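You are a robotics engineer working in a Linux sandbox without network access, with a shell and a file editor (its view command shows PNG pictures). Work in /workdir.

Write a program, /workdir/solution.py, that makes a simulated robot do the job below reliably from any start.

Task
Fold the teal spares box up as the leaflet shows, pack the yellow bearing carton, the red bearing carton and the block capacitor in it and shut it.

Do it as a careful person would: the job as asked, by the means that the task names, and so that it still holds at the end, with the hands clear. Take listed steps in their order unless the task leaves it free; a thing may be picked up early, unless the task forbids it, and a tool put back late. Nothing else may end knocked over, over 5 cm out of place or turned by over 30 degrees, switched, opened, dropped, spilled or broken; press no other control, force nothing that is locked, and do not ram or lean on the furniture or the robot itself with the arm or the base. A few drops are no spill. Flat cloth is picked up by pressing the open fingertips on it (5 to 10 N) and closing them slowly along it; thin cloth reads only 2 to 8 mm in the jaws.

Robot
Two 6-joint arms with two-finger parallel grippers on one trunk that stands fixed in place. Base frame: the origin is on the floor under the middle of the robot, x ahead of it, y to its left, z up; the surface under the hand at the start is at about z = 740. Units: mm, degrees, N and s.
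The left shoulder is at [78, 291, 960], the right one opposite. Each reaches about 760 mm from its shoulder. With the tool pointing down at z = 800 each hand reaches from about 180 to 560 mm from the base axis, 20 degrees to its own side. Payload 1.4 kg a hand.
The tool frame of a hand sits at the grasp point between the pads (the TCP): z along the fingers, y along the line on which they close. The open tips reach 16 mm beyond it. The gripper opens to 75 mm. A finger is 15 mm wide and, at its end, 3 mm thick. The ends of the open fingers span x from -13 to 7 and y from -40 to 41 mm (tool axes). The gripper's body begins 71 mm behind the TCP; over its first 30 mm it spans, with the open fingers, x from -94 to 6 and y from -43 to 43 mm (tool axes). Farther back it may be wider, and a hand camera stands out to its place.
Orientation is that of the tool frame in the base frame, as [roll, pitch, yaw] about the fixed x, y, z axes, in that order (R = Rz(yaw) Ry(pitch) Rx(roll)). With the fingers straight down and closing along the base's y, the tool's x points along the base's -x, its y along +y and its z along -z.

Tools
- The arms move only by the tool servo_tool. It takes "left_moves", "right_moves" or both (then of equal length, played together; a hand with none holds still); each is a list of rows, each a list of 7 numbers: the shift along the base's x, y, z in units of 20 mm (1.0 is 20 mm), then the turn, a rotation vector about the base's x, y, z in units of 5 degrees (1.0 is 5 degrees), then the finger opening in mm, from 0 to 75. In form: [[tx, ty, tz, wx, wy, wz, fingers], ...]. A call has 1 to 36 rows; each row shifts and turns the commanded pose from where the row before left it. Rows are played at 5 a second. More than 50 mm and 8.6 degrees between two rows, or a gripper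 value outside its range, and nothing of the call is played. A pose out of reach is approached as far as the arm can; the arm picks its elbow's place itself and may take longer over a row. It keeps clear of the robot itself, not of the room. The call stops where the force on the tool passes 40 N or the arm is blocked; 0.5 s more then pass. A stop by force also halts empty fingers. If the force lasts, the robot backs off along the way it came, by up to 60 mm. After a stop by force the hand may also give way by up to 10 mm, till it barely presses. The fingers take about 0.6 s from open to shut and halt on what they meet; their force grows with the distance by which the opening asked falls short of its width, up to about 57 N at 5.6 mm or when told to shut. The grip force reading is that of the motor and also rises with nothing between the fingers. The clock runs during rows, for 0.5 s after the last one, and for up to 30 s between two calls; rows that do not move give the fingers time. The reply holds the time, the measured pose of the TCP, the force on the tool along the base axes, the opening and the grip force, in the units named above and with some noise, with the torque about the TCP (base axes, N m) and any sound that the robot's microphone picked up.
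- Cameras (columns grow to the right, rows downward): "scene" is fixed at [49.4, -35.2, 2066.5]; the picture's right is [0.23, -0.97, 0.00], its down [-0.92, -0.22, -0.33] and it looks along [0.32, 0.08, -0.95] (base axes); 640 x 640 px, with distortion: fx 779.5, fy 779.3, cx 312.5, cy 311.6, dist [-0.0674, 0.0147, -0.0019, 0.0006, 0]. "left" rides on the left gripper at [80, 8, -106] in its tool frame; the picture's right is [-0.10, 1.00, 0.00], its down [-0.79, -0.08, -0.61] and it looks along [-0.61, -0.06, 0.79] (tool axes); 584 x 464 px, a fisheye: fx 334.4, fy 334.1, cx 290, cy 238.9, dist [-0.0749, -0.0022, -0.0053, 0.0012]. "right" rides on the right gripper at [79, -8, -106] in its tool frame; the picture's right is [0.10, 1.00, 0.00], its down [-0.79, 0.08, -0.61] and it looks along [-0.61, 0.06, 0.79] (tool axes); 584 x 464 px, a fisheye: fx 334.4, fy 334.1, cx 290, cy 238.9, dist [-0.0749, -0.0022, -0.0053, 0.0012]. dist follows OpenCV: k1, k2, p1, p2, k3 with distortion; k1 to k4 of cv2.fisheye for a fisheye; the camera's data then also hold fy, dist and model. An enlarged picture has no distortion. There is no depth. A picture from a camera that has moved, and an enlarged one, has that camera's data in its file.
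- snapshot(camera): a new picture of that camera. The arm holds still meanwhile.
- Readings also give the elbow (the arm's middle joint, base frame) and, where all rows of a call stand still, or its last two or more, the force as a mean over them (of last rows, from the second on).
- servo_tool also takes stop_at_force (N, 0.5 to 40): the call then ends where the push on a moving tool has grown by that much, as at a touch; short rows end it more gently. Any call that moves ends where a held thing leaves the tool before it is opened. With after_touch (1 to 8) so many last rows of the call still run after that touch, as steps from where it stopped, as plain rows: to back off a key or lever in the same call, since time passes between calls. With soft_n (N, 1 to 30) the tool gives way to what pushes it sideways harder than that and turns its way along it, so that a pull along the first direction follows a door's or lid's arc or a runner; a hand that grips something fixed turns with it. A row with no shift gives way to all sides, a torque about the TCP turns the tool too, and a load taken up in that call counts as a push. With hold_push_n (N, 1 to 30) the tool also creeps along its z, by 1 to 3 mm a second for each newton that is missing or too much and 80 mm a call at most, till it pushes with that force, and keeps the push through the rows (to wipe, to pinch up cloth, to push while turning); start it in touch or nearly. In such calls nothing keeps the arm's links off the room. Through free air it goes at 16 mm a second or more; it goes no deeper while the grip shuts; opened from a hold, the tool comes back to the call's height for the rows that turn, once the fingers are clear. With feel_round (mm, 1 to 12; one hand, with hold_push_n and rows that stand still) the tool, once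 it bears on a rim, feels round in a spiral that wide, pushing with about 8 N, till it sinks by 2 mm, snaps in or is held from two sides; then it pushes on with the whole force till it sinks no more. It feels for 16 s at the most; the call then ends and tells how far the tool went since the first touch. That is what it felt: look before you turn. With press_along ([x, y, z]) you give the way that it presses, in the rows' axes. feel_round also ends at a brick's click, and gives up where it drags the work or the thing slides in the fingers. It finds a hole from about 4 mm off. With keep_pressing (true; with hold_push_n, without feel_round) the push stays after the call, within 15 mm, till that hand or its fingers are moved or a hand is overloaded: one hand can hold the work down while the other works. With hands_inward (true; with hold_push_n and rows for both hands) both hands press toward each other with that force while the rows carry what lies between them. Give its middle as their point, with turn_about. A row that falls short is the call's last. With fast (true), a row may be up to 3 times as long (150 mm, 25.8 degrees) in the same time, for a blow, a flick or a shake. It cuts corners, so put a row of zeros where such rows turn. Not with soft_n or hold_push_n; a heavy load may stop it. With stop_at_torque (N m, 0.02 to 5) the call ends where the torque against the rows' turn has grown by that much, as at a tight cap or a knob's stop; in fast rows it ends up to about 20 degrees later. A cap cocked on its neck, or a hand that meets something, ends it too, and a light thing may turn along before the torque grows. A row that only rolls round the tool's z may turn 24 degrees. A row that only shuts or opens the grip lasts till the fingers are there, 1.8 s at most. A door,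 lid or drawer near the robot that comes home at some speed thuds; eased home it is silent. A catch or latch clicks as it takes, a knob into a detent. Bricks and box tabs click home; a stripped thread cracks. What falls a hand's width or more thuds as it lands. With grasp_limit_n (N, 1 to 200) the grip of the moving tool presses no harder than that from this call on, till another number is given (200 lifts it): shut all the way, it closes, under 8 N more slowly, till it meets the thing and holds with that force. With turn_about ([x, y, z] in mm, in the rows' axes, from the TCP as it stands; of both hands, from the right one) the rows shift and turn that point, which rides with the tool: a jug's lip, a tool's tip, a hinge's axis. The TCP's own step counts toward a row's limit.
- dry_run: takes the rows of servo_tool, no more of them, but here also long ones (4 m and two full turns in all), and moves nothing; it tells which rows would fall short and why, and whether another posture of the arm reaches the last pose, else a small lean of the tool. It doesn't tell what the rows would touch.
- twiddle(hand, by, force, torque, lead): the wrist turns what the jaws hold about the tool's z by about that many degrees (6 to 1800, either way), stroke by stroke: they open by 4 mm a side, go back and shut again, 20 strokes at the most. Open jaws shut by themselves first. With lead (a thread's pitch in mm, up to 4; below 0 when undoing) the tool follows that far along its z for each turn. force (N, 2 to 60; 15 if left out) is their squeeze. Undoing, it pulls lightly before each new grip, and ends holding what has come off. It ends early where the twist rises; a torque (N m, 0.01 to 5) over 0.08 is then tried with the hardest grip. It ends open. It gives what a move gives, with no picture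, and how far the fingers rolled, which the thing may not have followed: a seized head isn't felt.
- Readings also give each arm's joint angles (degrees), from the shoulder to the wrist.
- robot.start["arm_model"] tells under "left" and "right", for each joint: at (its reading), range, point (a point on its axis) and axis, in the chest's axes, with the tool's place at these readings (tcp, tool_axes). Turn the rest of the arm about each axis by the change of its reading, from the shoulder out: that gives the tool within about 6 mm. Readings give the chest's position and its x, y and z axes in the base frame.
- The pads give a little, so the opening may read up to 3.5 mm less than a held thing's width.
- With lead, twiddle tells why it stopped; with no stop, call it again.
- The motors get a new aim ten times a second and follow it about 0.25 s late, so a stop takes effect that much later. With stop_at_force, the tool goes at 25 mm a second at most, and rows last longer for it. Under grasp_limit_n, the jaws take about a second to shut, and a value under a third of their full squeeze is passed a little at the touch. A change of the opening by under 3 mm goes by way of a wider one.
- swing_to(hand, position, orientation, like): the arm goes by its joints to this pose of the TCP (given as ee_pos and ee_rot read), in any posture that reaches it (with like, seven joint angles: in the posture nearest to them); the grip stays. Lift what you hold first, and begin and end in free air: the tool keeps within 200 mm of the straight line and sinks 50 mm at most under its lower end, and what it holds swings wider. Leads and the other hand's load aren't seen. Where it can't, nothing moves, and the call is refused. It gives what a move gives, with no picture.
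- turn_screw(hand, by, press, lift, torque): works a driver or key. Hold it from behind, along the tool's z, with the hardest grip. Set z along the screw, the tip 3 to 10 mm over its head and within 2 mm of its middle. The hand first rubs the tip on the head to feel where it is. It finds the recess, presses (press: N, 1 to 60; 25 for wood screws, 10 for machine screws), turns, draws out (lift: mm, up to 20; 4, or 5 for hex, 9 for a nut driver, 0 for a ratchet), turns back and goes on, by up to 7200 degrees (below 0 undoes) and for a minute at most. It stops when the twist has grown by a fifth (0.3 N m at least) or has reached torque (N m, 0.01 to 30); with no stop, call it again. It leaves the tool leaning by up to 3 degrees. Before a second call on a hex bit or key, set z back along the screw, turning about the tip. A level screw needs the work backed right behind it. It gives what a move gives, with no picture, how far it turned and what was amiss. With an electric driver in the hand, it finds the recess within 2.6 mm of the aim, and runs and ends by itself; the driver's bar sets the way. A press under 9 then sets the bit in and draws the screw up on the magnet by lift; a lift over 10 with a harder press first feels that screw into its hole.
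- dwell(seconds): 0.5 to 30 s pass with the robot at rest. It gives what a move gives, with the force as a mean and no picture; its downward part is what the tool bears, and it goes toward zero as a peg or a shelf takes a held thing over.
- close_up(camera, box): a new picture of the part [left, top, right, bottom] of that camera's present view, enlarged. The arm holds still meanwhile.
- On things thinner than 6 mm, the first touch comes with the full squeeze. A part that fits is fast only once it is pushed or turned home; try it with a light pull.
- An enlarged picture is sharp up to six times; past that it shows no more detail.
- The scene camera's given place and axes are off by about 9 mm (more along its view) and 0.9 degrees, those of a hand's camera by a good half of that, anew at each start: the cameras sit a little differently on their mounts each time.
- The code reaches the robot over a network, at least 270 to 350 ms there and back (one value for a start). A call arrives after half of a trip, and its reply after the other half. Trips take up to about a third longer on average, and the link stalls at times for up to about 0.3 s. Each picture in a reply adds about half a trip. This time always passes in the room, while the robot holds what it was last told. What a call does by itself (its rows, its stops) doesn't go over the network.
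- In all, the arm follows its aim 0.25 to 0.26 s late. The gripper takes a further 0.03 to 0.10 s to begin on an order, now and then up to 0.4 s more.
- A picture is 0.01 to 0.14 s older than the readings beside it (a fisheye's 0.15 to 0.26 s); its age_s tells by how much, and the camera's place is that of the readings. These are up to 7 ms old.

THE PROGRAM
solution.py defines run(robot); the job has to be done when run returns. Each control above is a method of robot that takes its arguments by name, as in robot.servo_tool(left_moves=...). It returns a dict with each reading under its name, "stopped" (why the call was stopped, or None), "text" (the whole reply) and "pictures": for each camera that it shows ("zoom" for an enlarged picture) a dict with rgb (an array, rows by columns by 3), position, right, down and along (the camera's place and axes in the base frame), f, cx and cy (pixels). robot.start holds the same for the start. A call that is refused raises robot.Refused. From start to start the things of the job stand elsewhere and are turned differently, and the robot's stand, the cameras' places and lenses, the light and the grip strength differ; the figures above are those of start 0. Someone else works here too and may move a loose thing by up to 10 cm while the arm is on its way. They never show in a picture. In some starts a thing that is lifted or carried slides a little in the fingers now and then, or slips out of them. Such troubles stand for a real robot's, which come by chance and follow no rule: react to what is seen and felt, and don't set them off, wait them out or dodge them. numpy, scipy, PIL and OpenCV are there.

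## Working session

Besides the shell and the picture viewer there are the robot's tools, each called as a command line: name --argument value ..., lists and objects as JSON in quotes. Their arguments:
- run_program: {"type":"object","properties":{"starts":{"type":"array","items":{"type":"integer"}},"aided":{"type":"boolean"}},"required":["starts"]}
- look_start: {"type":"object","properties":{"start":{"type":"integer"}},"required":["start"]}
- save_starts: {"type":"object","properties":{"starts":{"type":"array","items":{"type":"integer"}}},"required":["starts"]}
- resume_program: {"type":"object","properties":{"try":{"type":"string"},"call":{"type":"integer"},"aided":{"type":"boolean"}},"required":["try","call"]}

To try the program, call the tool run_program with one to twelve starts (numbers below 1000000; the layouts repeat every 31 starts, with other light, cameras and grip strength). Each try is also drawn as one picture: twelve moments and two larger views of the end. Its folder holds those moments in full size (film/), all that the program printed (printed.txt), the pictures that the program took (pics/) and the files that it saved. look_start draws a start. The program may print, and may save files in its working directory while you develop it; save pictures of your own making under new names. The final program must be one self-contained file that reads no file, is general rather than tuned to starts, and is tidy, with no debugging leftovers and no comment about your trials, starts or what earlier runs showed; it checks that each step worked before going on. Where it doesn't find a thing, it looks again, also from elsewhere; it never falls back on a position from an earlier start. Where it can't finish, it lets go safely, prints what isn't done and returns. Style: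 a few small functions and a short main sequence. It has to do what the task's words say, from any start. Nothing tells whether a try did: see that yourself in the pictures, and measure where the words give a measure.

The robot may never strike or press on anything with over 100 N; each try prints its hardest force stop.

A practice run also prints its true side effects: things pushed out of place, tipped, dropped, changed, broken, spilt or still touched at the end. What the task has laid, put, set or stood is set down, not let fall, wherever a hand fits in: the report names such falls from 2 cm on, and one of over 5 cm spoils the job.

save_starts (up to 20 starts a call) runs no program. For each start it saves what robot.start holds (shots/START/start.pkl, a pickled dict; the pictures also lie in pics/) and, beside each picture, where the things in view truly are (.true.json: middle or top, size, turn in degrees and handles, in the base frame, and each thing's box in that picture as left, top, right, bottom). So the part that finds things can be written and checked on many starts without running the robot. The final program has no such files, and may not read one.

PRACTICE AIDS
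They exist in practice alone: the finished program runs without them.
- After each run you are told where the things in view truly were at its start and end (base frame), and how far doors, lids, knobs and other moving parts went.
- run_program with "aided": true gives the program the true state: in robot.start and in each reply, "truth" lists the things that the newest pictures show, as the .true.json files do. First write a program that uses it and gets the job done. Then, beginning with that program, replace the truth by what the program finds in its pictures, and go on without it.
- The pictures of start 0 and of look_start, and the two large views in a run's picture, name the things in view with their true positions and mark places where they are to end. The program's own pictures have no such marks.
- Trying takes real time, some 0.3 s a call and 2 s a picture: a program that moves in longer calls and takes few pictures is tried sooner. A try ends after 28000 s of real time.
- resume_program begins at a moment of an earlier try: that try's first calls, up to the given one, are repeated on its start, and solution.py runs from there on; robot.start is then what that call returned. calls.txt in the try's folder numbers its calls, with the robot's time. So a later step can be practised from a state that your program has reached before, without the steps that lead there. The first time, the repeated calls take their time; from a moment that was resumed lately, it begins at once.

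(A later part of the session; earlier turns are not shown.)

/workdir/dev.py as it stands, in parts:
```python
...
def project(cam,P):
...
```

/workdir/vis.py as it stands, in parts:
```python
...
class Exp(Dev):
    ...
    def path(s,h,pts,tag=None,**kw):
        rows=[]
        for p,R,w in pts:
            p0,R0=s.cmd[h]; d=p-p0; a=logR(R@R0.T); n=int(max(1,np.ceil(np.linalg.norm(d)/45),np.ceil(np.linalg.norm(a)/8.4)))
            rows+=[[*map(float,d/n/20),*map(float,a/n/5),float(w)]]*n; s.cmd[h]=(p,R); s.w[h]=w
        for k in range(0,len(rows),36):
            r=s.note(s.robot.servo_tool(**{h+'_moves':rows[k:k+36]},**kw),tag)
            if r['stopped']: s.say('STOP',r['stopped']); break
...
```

```bash
cd /workdir; cat vis.py pin.py solution.py
```

```text
from dev import *
from scipy.optimize import least_squares
from scipy.ndimage import map_coordinates
HALF=np.array([(-173,0),(-173,23),(-175.7,25),(-175.7,59),(-173,61),(-173,70.7),(-126.5,73.5),(-119.6,73.7),(-119.6,79.4),(-127.8,79.4),(-127.8,112.3),(-108,122.7),(-68.2,122.7),(-68.2,124.5),(68.2,124.5),(68.2,122.7),(104.5,122.7),(123.3,112.3),(123.3,79.6),(119.7,76.5),(119.7,72),(126,72),(127.5,79),(133,87),(146,98),(170,111.7),(231,111.7),(245,72),(252.7,72),(252.7,66.5),(293,55.5),(293,0)])
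OUT=np.vstack([HALF,HALF[::-1][1:-1]*[1,-1]])
def tealness(rgb):
    f=rgb.astype('f4'); return (f[...,1]+f[...,2]-2*f[...,0])/(f.sum(-1)+30)
def samples(poly,step=4,minlen=12):
    P=[];N=[];I=[]
    for i in range(len(poly)):
        a,b=poly[i],poly[(i+1)%len(poly)]; L=np.linalg.norm(b-a)
        if L<minlen: continue
        t=(b-a)/L
        for s in np.arange(3,L-2.9,step): P.append(a+t*s);N.append([-t[1],t[0]]);I.append(i)
    return np.array(P),np.array(N),np.array(I)
def moved(cam,R,t):
    c=dict(cam); c['position']=R@cam['position']+t
    for k in('right','down','along'): c[k]=R@cam[k]
    return c
def edges(cam,rgb,P,N,rad):
    a=project(cam,P); T=np.cross(N,[0,0,1.]); t=project(cam,P+T)-a; t/=np.linalg.norm(t,axis=1)[:,None]
    n=np.stack([-t[:,1],t[:,0]],1); n*=np.sign(((project(cam,P+N)-a)*n).sum(1))[:,None]
    s=np.arange(-rad-4,rad+4.01,.5); q=a[:,None]+s[None,:,None]*n[:,None]
    f=rgb.astype('f4'); lin=f[...,1]+f[...,2]-2*f[...,0]
    g=lambda im:map_coordinates(im,[q[...,1],q[...,0]],order=1,cval=np.nan)
    L=g(lin); Tn=g(tealness(rgb))
    k=4; d=L[:,:-2*k]-L[:,2*k:]
    ok=(Tn[:,:-2*k]>.2)&(Tn[:,2*k:]<.12)
    d=np.where(ok,d,0); d=np.nan_to_num(d)
    j=np.clip(d.argmax(1),4,d.shape[1]-5)+k; r=np.arange(len(P))
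    W=L[r[:,None],j[:,None]+np.arange(-7,8)]; Tw=Tn[r[:,None],j[:,None]+np.arange(-7,8)]
    hi=W[:,:2].mean(1); lo=W[:,-2:].mean(1)
    e=s[j]+(((W-lo[:,None])/(hi-lo+1e-6)[:,None]).sum(1)-7.5)*.5
    good=(d.max(1)>15)&(Tw[:,-1]<-.04)&(Tw[:,0]>.2)&np.isfinite(e)
    return a+np.nan_to_num(e)[:,None]*n,n,good
def fit_cam(cam,rgb,P,N,rads=(30,15,6,3)):
    for rad in rads:
        q,n,g=edges(cam,rgb,P,N,rad)
        def mk(x): R=rv(x[:3]); return moved(cam,R,cam['position']-R@cam['position']+x[3:])
        def res(x): return np.r_[((project(mk(x),P[g])-q[g])*n[g]).sum(1),x[:3]*.05,x[3:]*(.2 if rad>10 else .02)]
        o=least_squares(res,np.zeros(6),loss='soft_l1' if rad>10 else 'cauchy',f_scale=max(.5,rad/6)); cam=mk(o.x)
    r=o.fun[:-6]
    return cam,g,r,q,n
def loadpic(path):
    import json
    c=json.load(open(path+'.json')); c={k:(np.array(v) if isinstance(v,list) else v) for k,v in c.items()}
    c['rgb']=cv2.imread(path+'.png')[:,:,::-1]; return c
def place(P2,c,yaw,z=742.7):
    return np.c_[P2,np.zeros(len(P2))]@rv([0,0,yaw]).T+[c[0],c[1],z]
class Exp(Dev):
    """experiments in the box frame with the true box pose"""
    def __init__(s,robot,c,yaw):
        super().__init__(robot); s.setbox(c,yaw); s.C={h:(np.eye(3),np.zeros(3)) for h in s.cmd}; s.out=open('out.txt','w')
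    def setbox(s,c,yaw): s.c=np.array([c[0],c[1],740.]); s.yaw=yaw; s.B=rv([0,0,yaw])
    def correct(s,h):
        cam=s.snap(h,'corr'); p,R=s.meas(h); x=s.M[h]; Q=R@rv(x[3:])@R.T; cam=moved(cam,Q,cam['position']-Q@cam['position']+R@x[:3]); P2,N2,I=samples(OUT); P=place(P2,s.c,s.yaw); N=place(N2,(0,0),s.yaw,0)
        c2,g,r,q,n=fit_cam(moved(cam,*s.C[h]),cam['rgb'],P,N,(40,30,15,6,3,3))
        A=lambda c:Rot.from_matrix(np.stack([c['right'],c['down'],c['along']],1)).as_matrix()
        dR=A(c2)@A(cam).T; s.C[h]=(dR,c2['position']-dR@cam['position'])
        s.say('corr',h,g.sum(),np.median(abs(r)).round(2),logR(dR),dR@s.meas(h)[0]+s.C[h][1]-s.meas(h)[0])
    def calm(s,h):
        if not hasattr(s,'M'): s.M={}
        s.M[h]=mount(s.zoom(h,[130,95,460,390]),*s.meas(h)); s.say('mount',h,s.M[h])
    def say(s,*a): print(*a,file=s.out,flush=True)
    def tgt(s,h,p,R,w,pt=(0,0,16)):
        Rw=s.B@R; pw=s.c+s.B@np.array(p,float)-Rw@np.array(pt,float); dR,dt=s.C[h]
        return dR.T@(pw-dt),dR.T@Rw,w
    def at(s,h,pt=(0,0,16)):
        p,R=s.meas(h); dR,dt=s.C[h]; return s.B.T@(dR@(p+R@np.array(pt,float))+dt-s.c)
    def ang(s):
        o=''
        for t in s.r.get('truth',[]):
            n=t['name'][16:]
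            if t['name']=='teal spares box': o=f"box {s.B.T@(np.array(t['centre'])-s.c)} y{t['yaw']+90-s.yaw:.0f} t{t['tilt']} "+o
            if 'now' in t and abs(t['now'])>1: o+=f"{''.join(w[0] for w in n.split()) if ' ' in n else n}={t['now']:.0f} "
        return o
    def st(s,h,tag,pt=(0,0,16)):
        s.say(f"{len(s.log)} {tag} {h[0]} at",s.at(h,pt),'e',s.B.T@(s.meas(h)[0]-s.cmd[h][0]),'F',s.B.T@s.r[h+'_ft_force'],s.ang(),s.r['stopped'] or '')
    def path(s,h,pts,tag=None,**kw):
        rows=[]
        for p,R,w in pts:
            p0,R0=s.cmd[h]; d=p-p0; a=logR(R@R0.T); n=int(max(1,np.ceil(np.linalg.norm(d)/45),np.ceil(np.linalg.norm(a)/8.4)))
            rows+=[[*map(float,d/n/20),*map(float,a/n/5),float(w)]]*n; s.cmd[h]=(p,R); s.w[h]=w
        for k in range(0,len(rows),36):
            r=s.note(s.robot.servo_tool(**{h+'_moves':rows[k:k+36]},**kw),tag)
            if r['stopped']: s.say('STOP',r['stopped']); break
    def film(s,p=(0,0,20),r=200):
        sc=s.robot.start['pictures']['scene']; q=s.c+s.B@np.array(p,float); c=project(sc,q); k=r*sc['f']/np.linalg.norm(q-sc['position'])
        s.zoom('scene',np.clip([c[0]-k,c[1]-k,c[0]+k,c[1]+k],0,639))
def rays(cam,uv):
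    uv=np.asarray(uv,float); a=(uv[...,0]-cam['cx'])/cam['f']; b=(uv[...,1]-cam['cy'])/cam.get('fy',cam['f'])
    if cam.get('model')=='fisheye':
        d=np.hypot(a,b)+1e-9; t=d.copy(); k=cam['dist']
        for _ in range(8): t2=t*t; t=d/(1+t2*(k[0]+t2*(k[1]+t2*(k[2]+t2*k[3]))))
        v=np.stack([a/d*np.sin(t),b/d*np.sin(t),np.cos(t)],-1)
    else:
        v=np.stack([a,b,a*0+1],-1); v/=np.linalg.norm(v,axis=-1,keepdims=True)
    return v@np.stack([cam['right'],cam['down'],cam['along']])
def find_tip(cam,P):
    """apex of the grey finger near the projection of P"""
    k=cam['f']/334; c=project(cam,P); r=45*k; z=2/k
    M=np.array([[1/z,0,c[0]-r],[0,1/z,c[1]-r]]); n=180
    im=cv2.warpAffine(cv2.GaussianBlur(cam['rgb'].astype('f4'),(0,0),.7),M,(n,n),flags=cv2.INTER_CUBIC|cv2.WARP_INVERSE_MAP,borderMode=cv2.BORDER_REPLICATE)
    chroma=im.max(-1)-im.min(-1); sat=chroma/(im.max(-1)+15)
    m=cv2.morphologyEx((sat<.2).astype('u1'),cv2.MORPH_OPEN,np.ones((3,3),'u1'))
    _,lab,st,_=cv2.connectedComponentsWithStats(m); ids=[i for i in range(1,len(st)) if st[i,1]+st[i,3]==n]
    if not ids: return None
    m=lab==max(ids,key=lambda i:st[i,4]); y=np.argmax(m.any(1)); x=int(np.nonzero(m[y])[0].mean())
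    if y<14 or y>n-25 or not 14<x<n-14 or m[y+12].sum()>30: return None
    bg=np.median(im[y-12:y-7,x-6:x+7],(0,1)); fg=np.median(im[y+8:y+14][m[y+8:y+14]],0)
    ax=(bg-bg.mean()); ax/=ax@(bg-fg)
    a=cv2.resize((im[y-8:y+12,x-12:x+13]-fg)@ax,None,fx=4,fy=4,interpolation=cv2.INTER_CUBIC)<.5
    y1=np.argmax(a.sum(1)>=24); xs=np.nonzero(a[y1:y1+24])[1]
    if not len(xs): return None
    return M@[x-12+(xs.mean()+.5)/4-.5,y-8+y1/4-.5,1]
TIP=np.array([[5.3,-38.9,15.7],[5.3,38.9,15.7]])
def mount(cam,p,R):
    tips=[find_tip(cam,p+R@t) for t in TIP]
    if any(t is None for t in tips): return None
    d=rays(cam,np.array(tips))@R; o=R.T@(cam['position']-p)
    def res(x): return np.r_[np.cross(d@rv(x[3:]).T,TIP-o-x[:3]).ravel()/.15,x[:3]/5,x[3:]/.4]
    return least_squares(res,np.zeros(6)).x
import os,re
def variant():
    return int(re.search(r'start(\d+)',os.getcwd()).group(1))//31
def toolR(d,tilt,cam):
    """fingers close along d (box frame), top leans toward +d by tilt, camera side toward cam"""
    d=np.array([d[0],d[1],0.]); x=np.cross(d,[0,0,1]); x*=np.sign(x[:2]@np.array(cam,float)); z=np.array([0,0,-1.])
    return rv(np.cross([0,0,1],d)*tilt)@np.stack([x,np.cross(z,x),z],1)
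from kin import *
KP=np.array([80,80,80,12,12,12.])
class Exp2(Exp):
    def __init__(s,robot,c,yaw):
        super().__init__(robot,c,yaw); s.K={h:Kin(robot.start,h) for h in s.cmd}
    def q(s,h): return np.array(s.r[h+'_joint angles'])[J6]
    def tgt(s,h,p,R,w,pt=(0,0,16),F=None,fp=None):
        p,R,w=super().tgt(h,p,R,w,pt)
        if F is not None:
            K=s.K[h]; q=K.ik(p,R,s.q(h)); tau=K.jac(q,pt if fp is None else fp)[:3].T@(s.B@np.array(F,float))*180/np.pi/1000
            p,R=K.fk(q+np.degrees(tau/KP))[:2]
        return p,R,w
    def rot(s,h): return s.B.T@s.C[h][0]@s.meas(h)[1]
    def force(s,h,pt=(0,0,16)):
        K=s.K[h]; q=K.ik(*s.meas(h),s.q(h)); tau=np.radians(K.ik(*s.cmd[h],q)-q)*KP; W=1/np.array([.5,1.2,1.5,.2,.12,.08])
        return s.B.T@np.linalg.lstsq(K.jac(q,pt)[:3].T*.18/np.pi*W[:,None],tau*W,rcond=None)[0]
    def st(s,h,tag,pt=(0,0,16)):
        z=s.rot(h)[:,2]
        s.say(f"{len(s.log)} {tag} {h[0]}",s.at(h,pt),'lean',np.degrees(np.arctan2(-z[:2],-z[2])).round(),'F',s.force(h,pt).round(),'w',s.r[h+'_width'],s.ang(),s.r['stopped'] or '')
    def calib(s,hands=('left','right')):
        for h in hands:
            sg=1 if h=='left' else -1; o='right' if sg>0 else 'left'
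            s.go(**{h:s.tgt(h,(-30,0,50),down(0),75),o:([320,-sg*230,930],down(),75)},hold=2,step=45,turn=8); s.calm(h); s.correct(h)
        s.go(**{h:s.tgt(h,(-30,sg*100,90),down(0),75)},step=45)
from vis import *
class Pin:
    def __init__(s,D,h,H,d,cam):
        s.D=D;s.h=h;s.d=d;s.cam=cam;s.d3=np.array([*d,0.]);s.H=np.array([*H,2.7]); s.sg=np.sign(toolR(d,0,cam)[:,1]@s.d3)
    def A(s,w): return (0,-s.sg*w/2,16)
    def B(s,w): return (0,s.sg*w/2,16)
    def T(s,a,z,lean,w,F=0,wc=None,fp=None,Fd=0):
        return s.D.tgt(s.h,s.H-a*s.d3+[0,0,z],toolR(s.d,lean,s.cam),w if wc is None else wc,s.A(w),Fd*s.d3+[0,0,-F] if F else None,fp)
    def w(s): return s.D.r[s.h+'_width']
    def st(s,tag):
        D=s.D;h=s.h;w=s.w(); f=lambda p:np.array([(p-s.H)@s.d3,p[2]]); z=D.rot(h)[:,2]; F=D.force(h,s.A(w))
        D.say(len(D.log),f"{D.r['time']:.0f}s",tag,'A',f(D.at(h,s.A(w))),'B',f(D.at(h,s.B(w))),'lean',round(np.degrees(np.arctan2(-z@s.d3,-z[2]))),'F',np.array([F@s.d3,F[2]]).round(),'w',w,'g',D.r[h+'_finger_force'],D.ang(),(D.r['stopped'] or '')[:70])
    def go(s,tag,t,**kw): s.D.go(**{s.h:t},**kw); s.st(tag)
    def path(s,tag,pts,**kw): s.D.path(s.h,pts,**kw); s.st(tag)
    def first(s,Lp,a,Fz,grip,ang):
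        D=s.D;h=s.h;w=min(75,Lp+a+5)
        D.go(**{h:s.T(a,40,2.4,w)},step=45,turn=8,hold=1); D.correct(h)
        D.go(**{h:s.T(a,4,2.4,w)}); D.go(**{h:s.T(a,0,2.4,w,10,fp=(0,0,16))},n=3)
        s.go('shut',s.T(a,0,2.4,Lp+a,10,0,(0,0,16)),n=2,hold=3,grasp_limit_n=5); w=s.w()
        s.path('r1',[s.T(a,0,2.4,w,f,0) for f in np.linspace(12,Fz,3)]+[s.T(a,0,-t,w,Fz,0) for t in np.linspace(0,18,6)],grasp_limit_n=grip)
        s.path('r1b',[s.T(2,0,-t,Lp+1,Fz*.7,0) for t in np.linspace(22,ang,5)],grasp_limit_n=grip)
    def back(s,l0,a=2,F=12,l1=0):
        w=s.w()
        s.path('open',[s.T(a,0,l0,x,F) for x in np.linspace(w,75,3)[1:]],grasp_limit_n=200)
        s.path('back',[s.T(a,0,t,75,F) for t in np.linspace(l0,l1,7)[1:]])
    def close(s,ws,lean=0,a=2,F=12):
        for w in ws:
            s.path(f'close{w}',[s.T(a,0,lean,x,F) for x in np.linspace(s.D.w[s.h],w,4)[1:]])
            if s.w()>w+8: return False
        return True
    def turn(s,l0,l1,grip,a=2,F=12):
        w=s.w(); s.path(f'turn{l1}',[s.T(a,0,t,w,F,0) for t in np.linspace(l0,l1,7)[1:]],grasp_limit_n=grip)

    def nip(s,Lp,a,Fz=25,grip=15,ang=18):
        D=s.D;h=s.h;w=min(75,Lp+a+5)
        D.go(**{h:s.T(a,30,2.4,w)},step=45,turn=8,hold=1); D.correct(h)
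        s.path('down',[s.T(a,z,2.4,w) for z in(16,9,5,2,0)]+[s.T(a,0,2.4,w,f,fp=(0,0,16)) for f in(1.5,3,6,10)])
        s.go('shut',s.T(a,0,2.4,Lp+a,10,0,(0,0,16)),n=2,hold=3,grasp_limit_n=5); w=s.w()
        s.path('r1',[s.T(a,0,2.4,w,f,0) for f in np.linspace(12,Fz,3)]+[s.T(a,0,-t,w,Fz,0) for t in np.linspace(0,ang,6)],grasp_limit_n=grip)
        s.path('rel',[s.T(a,0,-ang,w,f,75) for f in(Fz*.6,5,1)]+[s.T(a,35,-ang,w,0,75)],grasp_limit_n=200)
    def tip(s,x,z,lean,F=(0,0)):
        return s.D.tgt(s.h,s.H*[1,1,0]+x*s.d3+[0,0,z],toolR(s.d,lean,s.cam),0,(0,0,16),F[0]*s.d3+[0,0,F[1]])
    def arc(s,r,th,lean,F=0,off=4):
        c,n=np.cos(np.radians(th)),np.sin(np.radians(th))
        return s.tip(r*c+off*n,1.35+r*n-off*c,lean,(-F*n,F*c))
    def Bt(s,x,z,lean,w,F=(0,0),wc=None):
        return s.D.tgt(s.h,s.H*[1,1,0]+x*s.d3+[0,0,z],toolR(s.d,lean,s.cam),w if wc is None else wc,s.B(w),F[0]*s.d3+[0,0,F[1]])
    def Barc(s,r,th,lean,w,F=0,wc=None):
        c,n=np.cos(np.radians(th)),np.sin(np.radians(th))
        return s.Bt(r*c+1.35*n,1.35+r*n-1.35*c,lean,w,(-F*n,F*c),wc)
    def wr(s):
        D=s.D;h=s.h; ax=D.B@np.cross(s.d3,[0,0,1]); p,R=D.meas(h); F=np.array(D.r[h+'_ft_force']); T=np.array(D.r[h+'_wrist_torque'])
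        dR,dt=D.C[h]; Hw=dR.T@(D.c+D.B@s.H-dt)
        D.say('    raw F',np.array([F@D.B@s.d3,F[2]]),'Mh',round(float((T+np.cross(p-Hw,F)/1000)@ax),2))
import sys,time; sys.path.insert(0,'/workdir')
from pin import *
def run(robot):
    c,yaw=pickle.load(open('/workdir/tmp/boxposes.pkl','rb'))[13]
    D=Exp2(robot,c,yaw); V=variant(); D.calib(['left','right'])
    D.go(right=D.tgt('right',(0,-130,60),down(0),75),step=45)
    Rh=toolR((0,1),25,(-1,0)); hp=np.array([0,35,2.7])
    D.go(left=D.tgt('left',hp+[0,0,30],Rh,0),step=45,turn=8)
    D.path('left',[D.tgt('left',hp+[0,0,z],Rh,0) for z in(14,7,3,0)]+[D.tgt('left',hp,Rh,0,F=(0,0,-f)) for f in(2,6,14,24)]); D.st('left','hold')
    P=Pin(D,'right',(0,-76.5),(0,-1),(-1,0)); L=20; W=28; Fi=8
    if V<2: P.nip(48,22)
    else: L=10; W=40; Fi=15; D.go(right=P.Bt(55,30,L,W),step=45,turn=8); D.correct('right')
    P.path('pre',[P.Bt(53,z,L,W) for z in(20,10,5,2,1)]+[P.Bt(53,1,L,W,(0,-f)) for f in(1,2.5)])
    P.path('in',[P.Bt(x,1,L,W,(-f,-2)) for x,f in((50,1),(48,3),(48,Fi*.7),(48,Fi))])
    M=lambda t:.0066*min(t,.39*t+10)
    def pt(t,k=1):
        c,n=np.cos(np.radians(t)),np.sin(np.radians(t)); e=np.interp(t,[0,25,70],[3,4,10])
        if t<70: x,z=48*c+1.35*n-e*np.sin(np.radians(L)),1.35+48*n-e*np.cos(np.radians(L))
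        else: x,z=38*c+1.35*n,1.35+38*n-1.35*c
        f=k*M(t)/(.048 if t<70 else .038); r=np.interp(t,[0,30,70,90],[Fi,Fi*.8,2,0])
        return P.Bt(x,z,L,W,(-f*n-r*c,f*c-r*n))
    def sweep(a,b): P.path(f'to{b}',[pt(t) for t in np.linspace(a,b,2+int(abs(b-a)/7))[1:]]); P.wr()
    def rest(a):
        P.path('back',[P.Barc(38,t,L,W,max(0,.0066*(t-.61*a+10)/.038)) for t in np.linspace(a,a*.5-12,10)]); D.say('REST',D.ang())
    for a in(5,25,45,65): sweep(a,a+20)
    if V==0:
        sweep(85,90); rest(90); P.path('again',[P.Barc(38,t,L,W,max(0,.0066*(t-45)/.038)) for t in np.linspace(35,90,9)]); D.note(robot.dwell(seconds=25)); P.st('dwell'); rest(90); D.note(robot.dwell(seconds=10)); P.st('dwell')
    else:
        for a in(85,105,125,145,165): sweep(a,a+20)
        D.film(); rest(175); D.note(robot.dwell(seconds=10)); P.st('dwell')
    D.st('left','hold'); D.film()
```

View /workdir/start0/pics/000_scene.png

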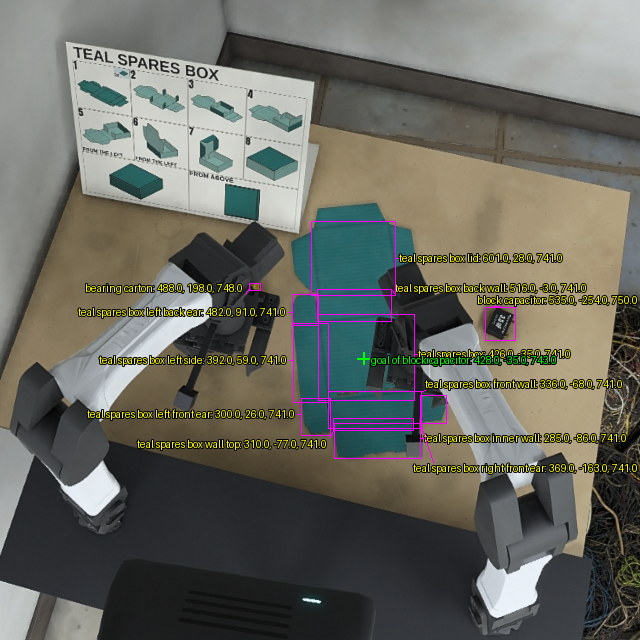

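```bash
cd /workdir; ls runs runs/018_start44 tmp shots/0 shots/0/pics; python3 -c "
import json
t=json.load(open('shots/0/pics/000_scene.true.json'))
print(json.dumps(t)[:5000])"; cat mont.py
```

```text
runs:
003_start0
004_start8
005_start0
005_start6
006_start13
007_start8
008_start13
009_start13
010_start13
011_start106
011_start13
011_start44
011_start75
012_start13
012_start44
013_start13
013_start44
013_start75
014_start106
014_start13
014_start44
014_start75
015_start13
016_start13
016_start44
017_start13
017_start44
018_start13
018_start44
018_start75

runs/018_start44:
calls.txt
film
film.png
out.txt
pics
printed.txt
solution.py

shots/0:
pics
start.pkl

shots/0/pics:
000_left.json
000_left.png
000_left.true.json
000_right.json
000_right.png
000_right.true.json
000_scene.json
000_scene.png
000_scene.true.json

tmp:
a.png
boxposes.pkl
cal1.pkl
cal1.py
cal2.py
exp_ratchet.py
geo.py
lay.py
ortho.py
ortho_all.py
ov.png
ov.py
reach.py
stiff.py
tips.py
{"time_s": 0.0, "things": [{"name": "teal spares box", "centre": [426.0, -35.0, 741.0], "size": [153.0, 143.0, 3.0], "yaw": -70.0, "tilt": 0, "foot_top_z": [740.0, 743.0], "box": [318, 314, 414, 400]}, {"name": "bearing carton", "centre": [488.0, 198.0, 748.0], "size": [40.0, 40.0, 17.0], "yaw": -161.0, "tilt": 0, "foot_top_z": [740.0, 757.0], "box": [249, 283, 260, 290]}, {"name": "teal spares box inside", "top": [428.0, -35.0, 743.0], "size": [126.0, 106.0], "yaw": -70.0}, {"name": "bearing carton", "centre": [477.0, 281.0, 748.0], "size": [43.0, 43.0, 17.0], "yaw": 140.0, "tilt": 0, "foot_top_z": [740.0, 757.0]}, {"name": "block capacitor", "centre": [535.0, -254.0, 750.0], "size": [47.0, 40.0, 20.0], "yaw": 168.0, "tilt": 0, "foot_top_z": [740.0, 760.0], "box": [485, 307, 515, 340]}, {"name": "teal spares box wall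 top", "centre": [310.0, -77.0, 741.0], "moves": "turns", "axis": [-0.34, 0.94, 0.0], "pivot": [314.0, -76.0, 741.0], "now": -0.0, "shut_open": [90.0, 0.0], "box": [333, 418, 413, 430]}, {"name": "teal spares box inner wall", "centre": [285.0, -86.0, 741.0], "handles": [[270.0, -91.0, 741.0]], "moves": "turns", "axis": [-0.34, 0.94, 0.0], "pivot": [307.0, -78.0, 741.0], "now": 0.0, "shut_open": [90.0, 0.0], "box": [334, 423, 420, 458]}, {"name": "teal spares box front wall", "centre": [336.0, -68.0, 741.0], "moves": "turns", "axis": [-0.34, 0.94, 0.0], "pivot": [359.0, -60.0, 741.0], "now": -0.0, "shut_open": [90.0, 0.0], "box": [328, 391, 421, 428]}, {"name": "teal spares box right front ear", "centre": [369.0, -163.0, 741.0], "handles": [[346.0, -167.0, 741.0]], "moves": "turns", "axis": [-0.34, 0.94, 0.0], "pivot": [396.0, -154.0, 741.0], "now": -0.0, "shut_open": [90.0, 0.0], "box": [420, 395, 446, 423]}, {"name": "teal spares box left front ear", "centre": [300.0, 26.0, 741.0], "handles": [[282.0, 9.0, 741.0]], "moves": "turns", "axis": [-0.34, 0.94, 0.0], "pivot": [328.0, 37.0, 741.0], "now": -0.0, "shut_open": [90.0, 0.0], "box": [301, 398, 330, 435]}, {"name": "teal spares box right side", "centre": [460.0, -130.0, 741.0], "moves": "turns", "axis": [-0.94, -0.34, 0.0], "pivot": [452.0, -107.0, 741.0], "now": -0.0, "shut_open": [90.0, 0.0]}, {"name": "teal spares box left side", "centre": [392.0, 59.0, 741.0], "moves": "turns", "axis": [0.94, 0.34, 0.0], "pivot": [400.0, 37.0, 741.0], "now": -0.0, "shut_open": [90.0, 0.0], "box": [293, 323, 328, 402]}, {"name": "teal spares box back wall", "centre": [516.0, -3.0, 741.0], "moves": "turns", "axis": [0.34, -0.94, 0.0], "pivot": [494.0, -11.0, 741.0], "now": -0.0, "shut_open": [90.0, 0.0], "box": [317, 289, 391, 321]},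 {"name": "teal spares box right back ear", "centre": [550.0, -98.0, 741.0], "handles": [[568.0, -87.0, 741.0]], "moves": "turns", "axis": [0.34, -0.94, 0.0], "pivot": [525.0, -107.0, 741.0], "now": 0.0, "shut_open": [90.0, 0.0]}, {"name": "teal spares box left back ear", "centre": [482.0, 91.0, 741.0], "handles": [[504.0, 89.0, 741.0]], "moves": "turns", "axis": [0.34, -0.94, 0.0], "pivot": [456.0, 83.0, 741.0], "now": 0.0, "shut_open": [90.0, 0.0], "box": [292, 294, 318, 325]}, {"name": "teal spares box lid", "centre": [601.0, 28.0, 741.0], "moves": "turns", "axis": [0.34, -0.94, 0.0], "pivot": [539.0, 5.0, 741.0], "now": 0.0, "shut_open": [90.0, 0.0], "box": [311, 221, 395, 295]}]}
#!/usr/bin/env python3
import cv2,sys,numpy as np,os
# usage: mont.py cols width [-g gain] files...
a=sys.argv[1:]; cols=int(a[0]); W=int(a[1]); a=a[2:]; g=1
if a[0]=='-g': g=float(a[1]); a=a[2:]
ims=[]
for f in a:
    i=cv2.imread(f); i=cv2.resize(i,(W,int(W*i.shape[0]/i.shape[1])),interpolation=cv2.INTER_AREA)
    if g!=1: i=(255*(i/255.)**(1/g)).astype('u1')
    cv2.putText(i,os.path.basename(f)[:-4],(3,14),0,0.5,(0,255,255),1,cv2.LINE_AA); ims.append(i)
H=max(i.shape[0] for i in ims)
ims=[cv2.copyMakeBorder(i,0,H-i.shape[0],0,0,0) for i in ims]
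while len(ims)%cols: ims.append(ims[0]*0)
cv2.imwrite('/workdir/tmp/a.png',np.vstack([np.hstack(ims[k:k+cols]) for k in range(0,len(ims),cols)]))
```

```bash
cd /workdir; ls runs/003_start0/pics runs/004_start8/pics runs/005_start0/pics | head -80; cat runs/018_start44/out.txt; cat runs/018_start44/calls.txt | cut -c1-150 | tail -30
```

```text
runs/003_start0/pics:
000_left.json
000_left.png
000_right.json
000_right.png
000_scene.json
000_scene.png
001_zoom.json
001_zoom.png
002_zoom.json
002_zoom.png
003_zoom.json
003_zoom.png
004_zoom.json
004_zoom.png
006_zoom.json
006_zoom.png
007_zoom.json
007_zoom.png
008_zoom.json
008_zoom.png

runs/004_start8/pics:
000_left.json
000_left.png
000_right.json
000_right.png
000_scene.json
000_scene.png
043_zoom.json
043_zoom.png
045_zoom.json
045_zoom.png
048_zoom.json
048_zoom.png
050_zoom.json
050_zoom.png
053_zoom.json
053_zoom.png
056_zoom.json
056_zoom.png
057_right.json
057_right.png
059_right.json
059_right.png

runs/005_start0/pics:
000_left.json
000_left.png
000_right.json
000_right.png
000_scene.json
000_scene.png
002_scene.json
002_scene.png
004_left.json
004_left.png
007_left.json
007_left.png
009_left.json
009_left.png
012_left.json
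012_left.png
014_left.json
014_left.png
017_left.json
017_left.png
019_left.json
019_left.png
022_left.json
022_left.png
024_left.json
024_left.png
027_left.json
027_left.png
029_left.json
029_left.png
032_left.json
032_left.png
034_left.json
mount left [ 8.8 -4.3 -6.   0.4  0.1 -0.4]
corr left 123 0.08 [ 1.5 -1.3 -0.3] [ 2.   1.9 -2.5]
mount right [-0.4  1.5  7.3 -0.1  0.1  0.1]
corr right 137 0.09 [-0.9  1.1 -1.7] [ 1.8 -6.4  0.3]
10 hold l [ 0.5 38.9  1.7] lean [-0. 24.] F [  0.  -1. -24.] w 0.0 box [0.3 0.6 1. ] y-0 t0  
corr right 134 0.1 [-0.6  1.5 -1.7] [-1.  -4.2  2. ]
13 21s down A [-22.    3.5] B [52.8  0.7] lean 2 F [-1. -8.] w 74.8 g 0.2 box [0.3 0.6 1. ] y-0 t0  
14 23s shut A [-18.7   3.4] B [48.4  0.9] lean 2 F [-1. -9.] w 67.1 g 4.0 box [0.3 0.6 1. ] y-0 t0  
15 26s r1 A [-17.    1.1] B [41.6 20.2] lean -18 F [  0. -24.] w 61.6 g 8.6 box [0.3 0.6 1. ] y-0 t0 rs=28  
16 27s rel A [-20.1  31.2] B [50.5 55.8] lean -19 F [-1.  2.] w 74.7 g 0.1 box [0.3 0.6 1. ] y-0 t0 rs=8  
17 30s pre A [26.1 12.2] B [52.4  2.7] lean 20 F [-0. -2.] w 27.9 g 0.1 box [0.3 0.6 1. ] y-0 t0 rs=8  
18 32s in A [18.3 14.1] B [44.7  4. ] lean 21 F [-8. -3.] w 28.3 g 2.8 box [0.3 0.6 1. ] y-0 t0 rs=8  
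19 34s to25 A [16.  23.7] B [42.7 14.1] lean 20 F [-7.  2.] w 28.3 g 2.8 box [0.3 0.6 1. ] y-0 t0 rs=20  
    raw F [ 8.2 -3.9] Mh -0.45
20 35s to45 A [12.8 29.4] B [39.7 20.5] lean 18 F [-6.  3.] w 28.3 g 3.2 box [0.3 0.6 1. ] y-0 t0 rs=28  
    raw F [ 6.5 -2.9] Mh -0.31
21 36s to65 A [ 6.2 37.2] B [33.2 28.8] lean 17 F [-8.  1.] w 28.3 g 3.6 box [0.3 0.6 1. ] y-0 t0 rs=41  
    raw F [ 9.7 -0.4] Mh -0.34
22 38s to85 A [-30.1  51.2] B [-3.9 41. ] lean 21 F [-5.  2.] w 28.1 g 2.1 box [0.3 0.6 1. ] y-0 t0 rs=96  
    raw F [ 4.1 -2.2] Mh -0.07
23 39s to105 A [-49.6  52.3] B [-23.7  41.7] lean 22 F [-4.  2.] w 28.0 g 1.2 box [0.3 0.6 1. ] y-0 t0 rs=122  
    raw F [3.6 1.2] Mh -0.03
24 41s to125 A [-59.3  46.1] B [-33.4  35.5] lean 22 F [-6. -3.] w 28.0 g 1.1 box [0.3 0.6 1. ] y-0 t0 rs=136 rbe=-3 rfe=-3  
    raw F [7.7 3.3] Mh -0.52
25 42s to145 A [-62.7  40.4] B [-36.7  30.1] lean 22 F [-7. -9.] w 28.0 g 0.8 box [0.3 0.6 1. ] y-0 t0 rs=143 rbe=-16 rfe=-16  
    raw F [ 8.6 10.8] Mh -0.63
26 44s to165 A [-63.2  35.1] B [-37.6  25.3] lean 21 F [ -7. -16.] w 27.4 g 0.1 box [0.3 0.6 1. ] y-0 t0 rs=148 rbe=-31 rfe=-31  
    raw F [ 3.4 15.9] Mh -0.53
27 45s to185 A [-65.7  25.7] B [-40.2  15.8] lean 21 F [ -3. -19.] w 27.4 g 0.2 box [0.3 0.6 1. ] y-0 t0 rs=161 rbe=-77 rfe=-77  
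    raw F [-0.5 19.4] Mh -0.54
29 49s back A [-15.7  44.7] B [10.7 35.3] lean 20 F [1. 2.] w 28.0 g 0.2 box [0.3 0.6 1. ] y-0 t0 rs=90 rfe=-39 rbe=-39  
REST box [0.3 0.6 1. ] y-0 t0 rs=90 rfe=-39 rbe=-39 
30 60s dwell A [-15.3  44.5] B [11.1 35.1] lean 20 F [1. 2.] w 28.0 g 0.1 box [0.3 0.6 1. ] y-0 t0 rs=90 rfe=-39 rbe=-39  
30 hold l [ 0.  38.2  1.7] lean [ 0. 25.] F [  0.  -1. -24.] w 0.0 box [0.3 0.6 1. ] y-0 t0 rs=90 rfe=-39 rbe=-39  
2 3.0 s close_up
3 3.6 s snapshot
4 6.9 s servo_tool
5 7.2 s close_up
6 7.8 s snapshot
7 9.9 s servo_tool
8 11.1 s servo_tool
9 13.4 s servo_tool
10 15.9 s servo_tool
11 17.3 s servo_tool
12 17.6 s snapshot
13 20.9 s servo_tool
14 22.8 s servo_tool
15 25.5 s servo_tool
16 27.1 s servo_tool
17 30.2 s servo_tool
18 32.0 s servo_tool
19 33.5 s servo_tool
20 35.0 s servo_tool
21 36.5 s servo_tool
22 38.0 s servo_tool
23 39.4 s servo_tool
24 40.9 s servo_tool
25 42.4 s servo_tool
26 43.8 s servo_tool
27 45.4 s servo_tool
28 45.8 s close_up
29 48.8 s servo_tool
30 59.7 s dwell
31 60.1 s close_up
```

```bash
cd /workdir; ./mont.py 2 760 runs/003_start0/pics/001_zoom.png runs/003_start0/pics/002_zoom.png runs/003_start0/pics/003_zoom.png runs/003_start0/pics/004_zoom.png
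```

```text
(no output)
```

View /workdir/tmp/a.png

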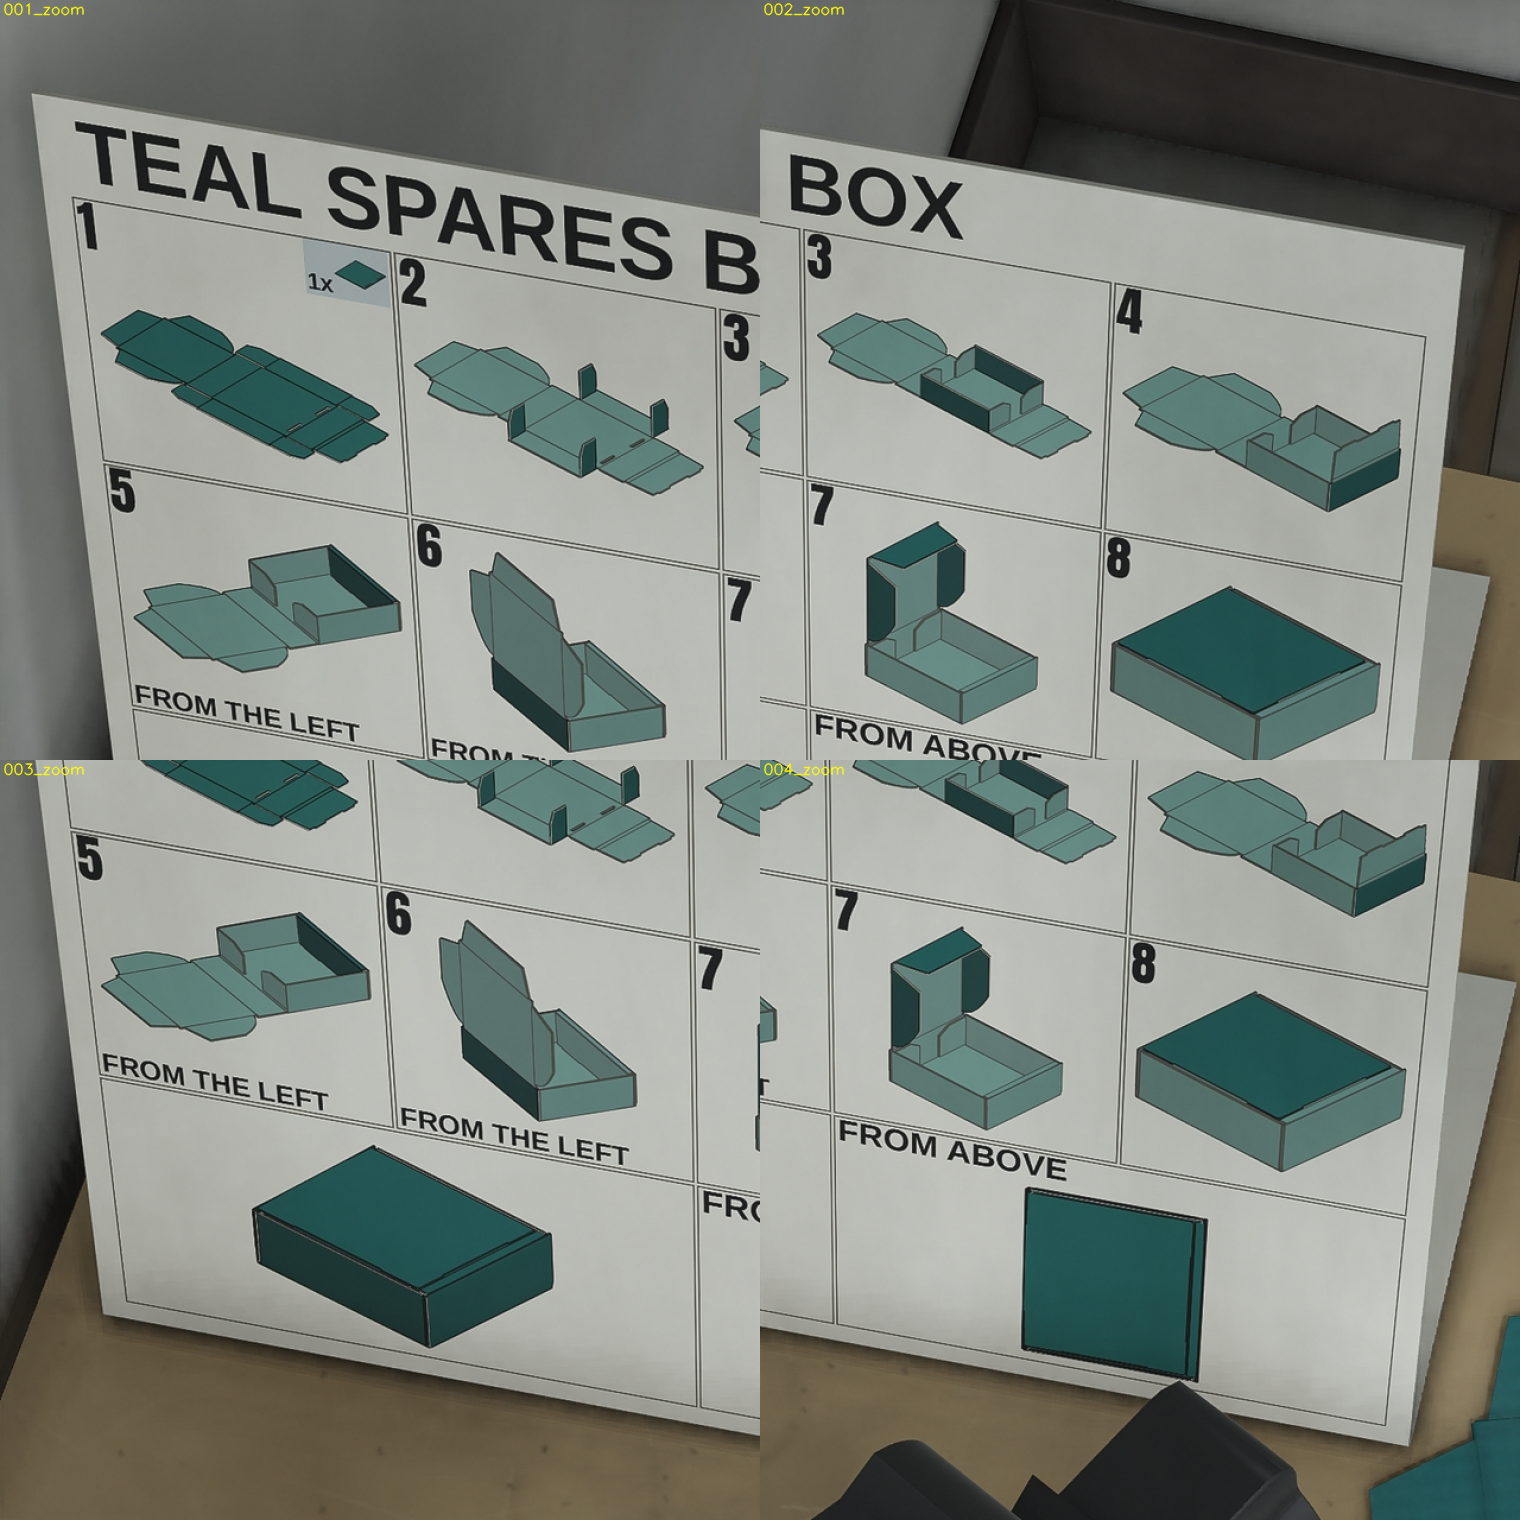

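```bash
cd /workdir; cat tmp/lay.py; cat tmp/reach.py; python3 - <<'E'
import pickle,numpy as np
b=pickle.load(open('tmp/boxposes.pkl','rb'))
for i in range(31): print(i,np.round(b[i][0]),round(b[i][1]),end=' | ')
s=pickle.load(open('shots/0/start.pkl','rb'))
print(s.keys()); print(s['arm_model']['left'])
E
```

```text
import pickle,json,glob,numpy as np,cv2,sys
sys.path.insert(0,'/workdir')
from vis import *
B=pickle.load(open('/workdir/tmp/boxposes.pkl','rb'))
ims=[]
for s in range(31):
    st=pickle.load(open(f'/workdir/shots/{s}/start.pkl','rb')); cam=st['pictures']['scene']
    n=210; k=5.
    X,Y=np.meshgrid(np.linspace(900,50,170),np.linspace(550,-650,240),indexing='ij')
    uv=project(cam,np.stack([X,Y,X*0+740],-1)).astype('f4')
    im=cv2.remap(cam['rgb'],uv[...,0],uv[...,1],cv2.INTER_LINEAR)[:,:,::-1].copy()
    P=lambda p:(int((550-p[1])/5),int((900-p[0])/5))
    c,y=B[s]; cv2.polylines(im,[np.array([P(p) for p in place(OUT,c,y)])],1,(255,255,0))
    for f in glob.glob(f'/workdir/shots/{s}/pics/*.true.json'):
        for t in json.load(open(f))['things']:
            if 'carton' in t['name'] or t['name']=='block capacitor': cv2.circle(im,P(t['centre']),5,(0,0,255) if 'carton' in t['name'] else (255,0,255),1)
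    cv2.rectangle(im,P((525,235)),P((275,-235)),(0,255,0))
    cv2.putText(im,str(s),(3,14),0,.5,(0,255,255),1); ims.append(im)
ims+=[ims[0]*0]*5
cv2.imwrite('/workdir/tmp/a.png',np.vstack([np.hstack(ims[k:k+6]) for k in range(0,36,6)]))
import pickle,sys
sys.path.insert(0,'/workdir')
from vis import *
st=pickle.load(open('/workdir/shots/0/start.pkl','rb'))
K=Kin(st,'right'); q0=np.array(st['right_joint angles'])[J6]
p,R,P,A=K.fk(q0); print(P,A,p,K.rng)
print('tool frame joint pts',(P-p)@R)
for lean in(-45,-30,-20,0,20,30,45):
  for cam in (0,180,90):
    ok=[]; q=q0.copy()
    for r in range(100,800,10):
        Rt=rv([0,lean,0])@down(cam); pt=np.array([78+r,-291,742.])-Rt@[0,0,16]
        qq=K.ik(pt,Rt,[0,20,80,40,90,cam if cam<180 else 179]); p1,R1=K.fk(qq)[:2]
        m=np.minimum(qq-K.rng[:,0],K.rng[:,1]-qq)[:5]
        if np.linalg.norm(p1-pt)<1 and m.min()>2 and abs(qq[2]-90)<75: ok.append(r)
    print('lean(top away)',lean,'cam',cam,(min(ok),max(ok)) if ok else None)
for s in range(0,31,5):
    st=pickle.load(open(f'/workdir/shots/{s}/start.pkl','rb')); print(s,st['chest position'],np.array(st['arm_model']['right']['point'][0]))
0 [426. -35.] 20 | 1 [337. -52.] -94 | 2 [373. -83.] -75 | 3 [ 350. -139.] 52 | 4 [298.  12.] 1 | 5 [311.  77.] -27 | 6 [363. -48.] -18 | 7 [367. 101.] 14 | 8 [ 490. -126.] 100 | 9 [306. -44.] -84 | 10 [461.  64.] -64 | 11 [301. -67.] 3 | 12 [463.  41.] -30 | 13 [425. -50.] -10 | 14 [ 415. -161.] -47 | 15 [ 472. -115.] -19 | 16 [327. -21.] -12 | 17 [ 419. -137.] -21 | 18 [343. -24.] -104 | 19 [427. -17.] 54 | 20 [403. -59.] -131 | 21 [295.  31.] 12 | 22 [484.   2.] -67 | 23 [ 467. -171.] 5 | 24 [338.  85.] -8 | 25 [415.  31.] -20 | 26 [324. -62.] 2 | 27 [ 382. -102.] -98 | 28 [ 424. -132.] 74 | 29 [498. -47.] -52 | 30 [319. -86.] -13 | dict_keys(['stopped',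 'text', 'time', 'left_ee_pos', 'left_ee_rot', 'left_ft_force', 'left_wrist_torque', 'left_width', 'left_finger_force', 'left_joint angles', 'left_elbow', 'right_ee_pos', 'right_ee_rot', 'right_ft_force', 'right_wrist_torque', 'right_width', 'right_finger_force', 'right_joint angles', 'right_elbow', 'chest position', 'chest axes', 'pictures', 'arm_model'])
{'at': [27.07, 8.81, 0.0, 91.33, 79.58, 90.2, 26.93], 'range': [[-148.0, 173.0], [-88.0, 118.0], [0.0, 0.0], [2.0, 175.0], [-88.0, 88.0], [2.0, 178.0], [-118.0, 118.0]], 'point': [[60.0, 300.0, -40.9], [77.8, 290.9, 0.0], [77.8, 290.9, 0.0], [113.8, 272.5, 260.9], [337.9, 157.9, 276.8], [373.4, 139.8, 203.0], [338.5, 157.8, 167.5]], 'axis': [[0.0, 0.0, -1.0], [0.4552, 0.8904, 0.0], [0.0, 0.0, 0.0], [0.4552, 0.8904, 0.0], [0.4552, 0.8904, 0.0], [0.8904, -0.4551, 0.0049], [-0.006, -0.0009, 1.0]], 'slides': [False, False, False, False, False, False, False], 'tcp': [295.3, 158.0, 36.3], 'tool_axes': [[-1.0, 0.0024, -0.006], [0.0024, 1.0, 0.0009], [0.006, 0.0009, -1.0]]}
```

```bash
cd /workdir; python3 - <<'E'
import pickle,json,glob,numpy as np,cv2,sys
sys.path.insert(0,'/workdir')
from vis import *
# overlay all layouts: frequency map of "table-coloured or teal or occluded" vs leaflet-white
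X,Y=np.meshgrid(np.arange(900,50,-2.),np.arange(600,-700,-2.),indexing='ij')
tab=np.zeros(X.shape); white=np.zeros(X.shape); oth=np.zeros(X.shape)
ims=[]
for s in range(31):
    st=pickle.load(open(f'/workdir/shots/{s}/start.pkl','rb')); cam=st['pictures']['scene']
    uv=project(cam,np.stack([X,Y,X*0+740],-1)).astype('f4')
    im=cv2.remap(cam['rgb'],uv[...,0],uv[...,1],cv2.INTER_LINEAR)
    im=cv2.resize(im,None,fx=.4,fy=.4,interpolation=cv2.INTER_AREA)[:,:,::-1].copy()
    P=lambda p:(int((600-p[1])/5),int((900-p[0])/5))
    for x in(200,300,400,500,600): cv2.line(im,P((x,600)),P((x,-700)),(255,255,255) if x!=300 and x!=600 else (0,0,255),1) if x in(200,600) else None
    for y in(0,400,-400): cv2.line(im,P((900,y)),P((0,y)),(255,0,0),1)
    cv2.putText(im,str(s),(3,14),0,.5,(0,255,255),1); ims.append(im)
ims+=[ims[0]*0]*5
cv2.imwrite('/workdir/tmp/a.png',np.vstack([np.hstack(ims[k:k+6]) for k in range(0,36,6)]))
E
```

```text
(no output)
```

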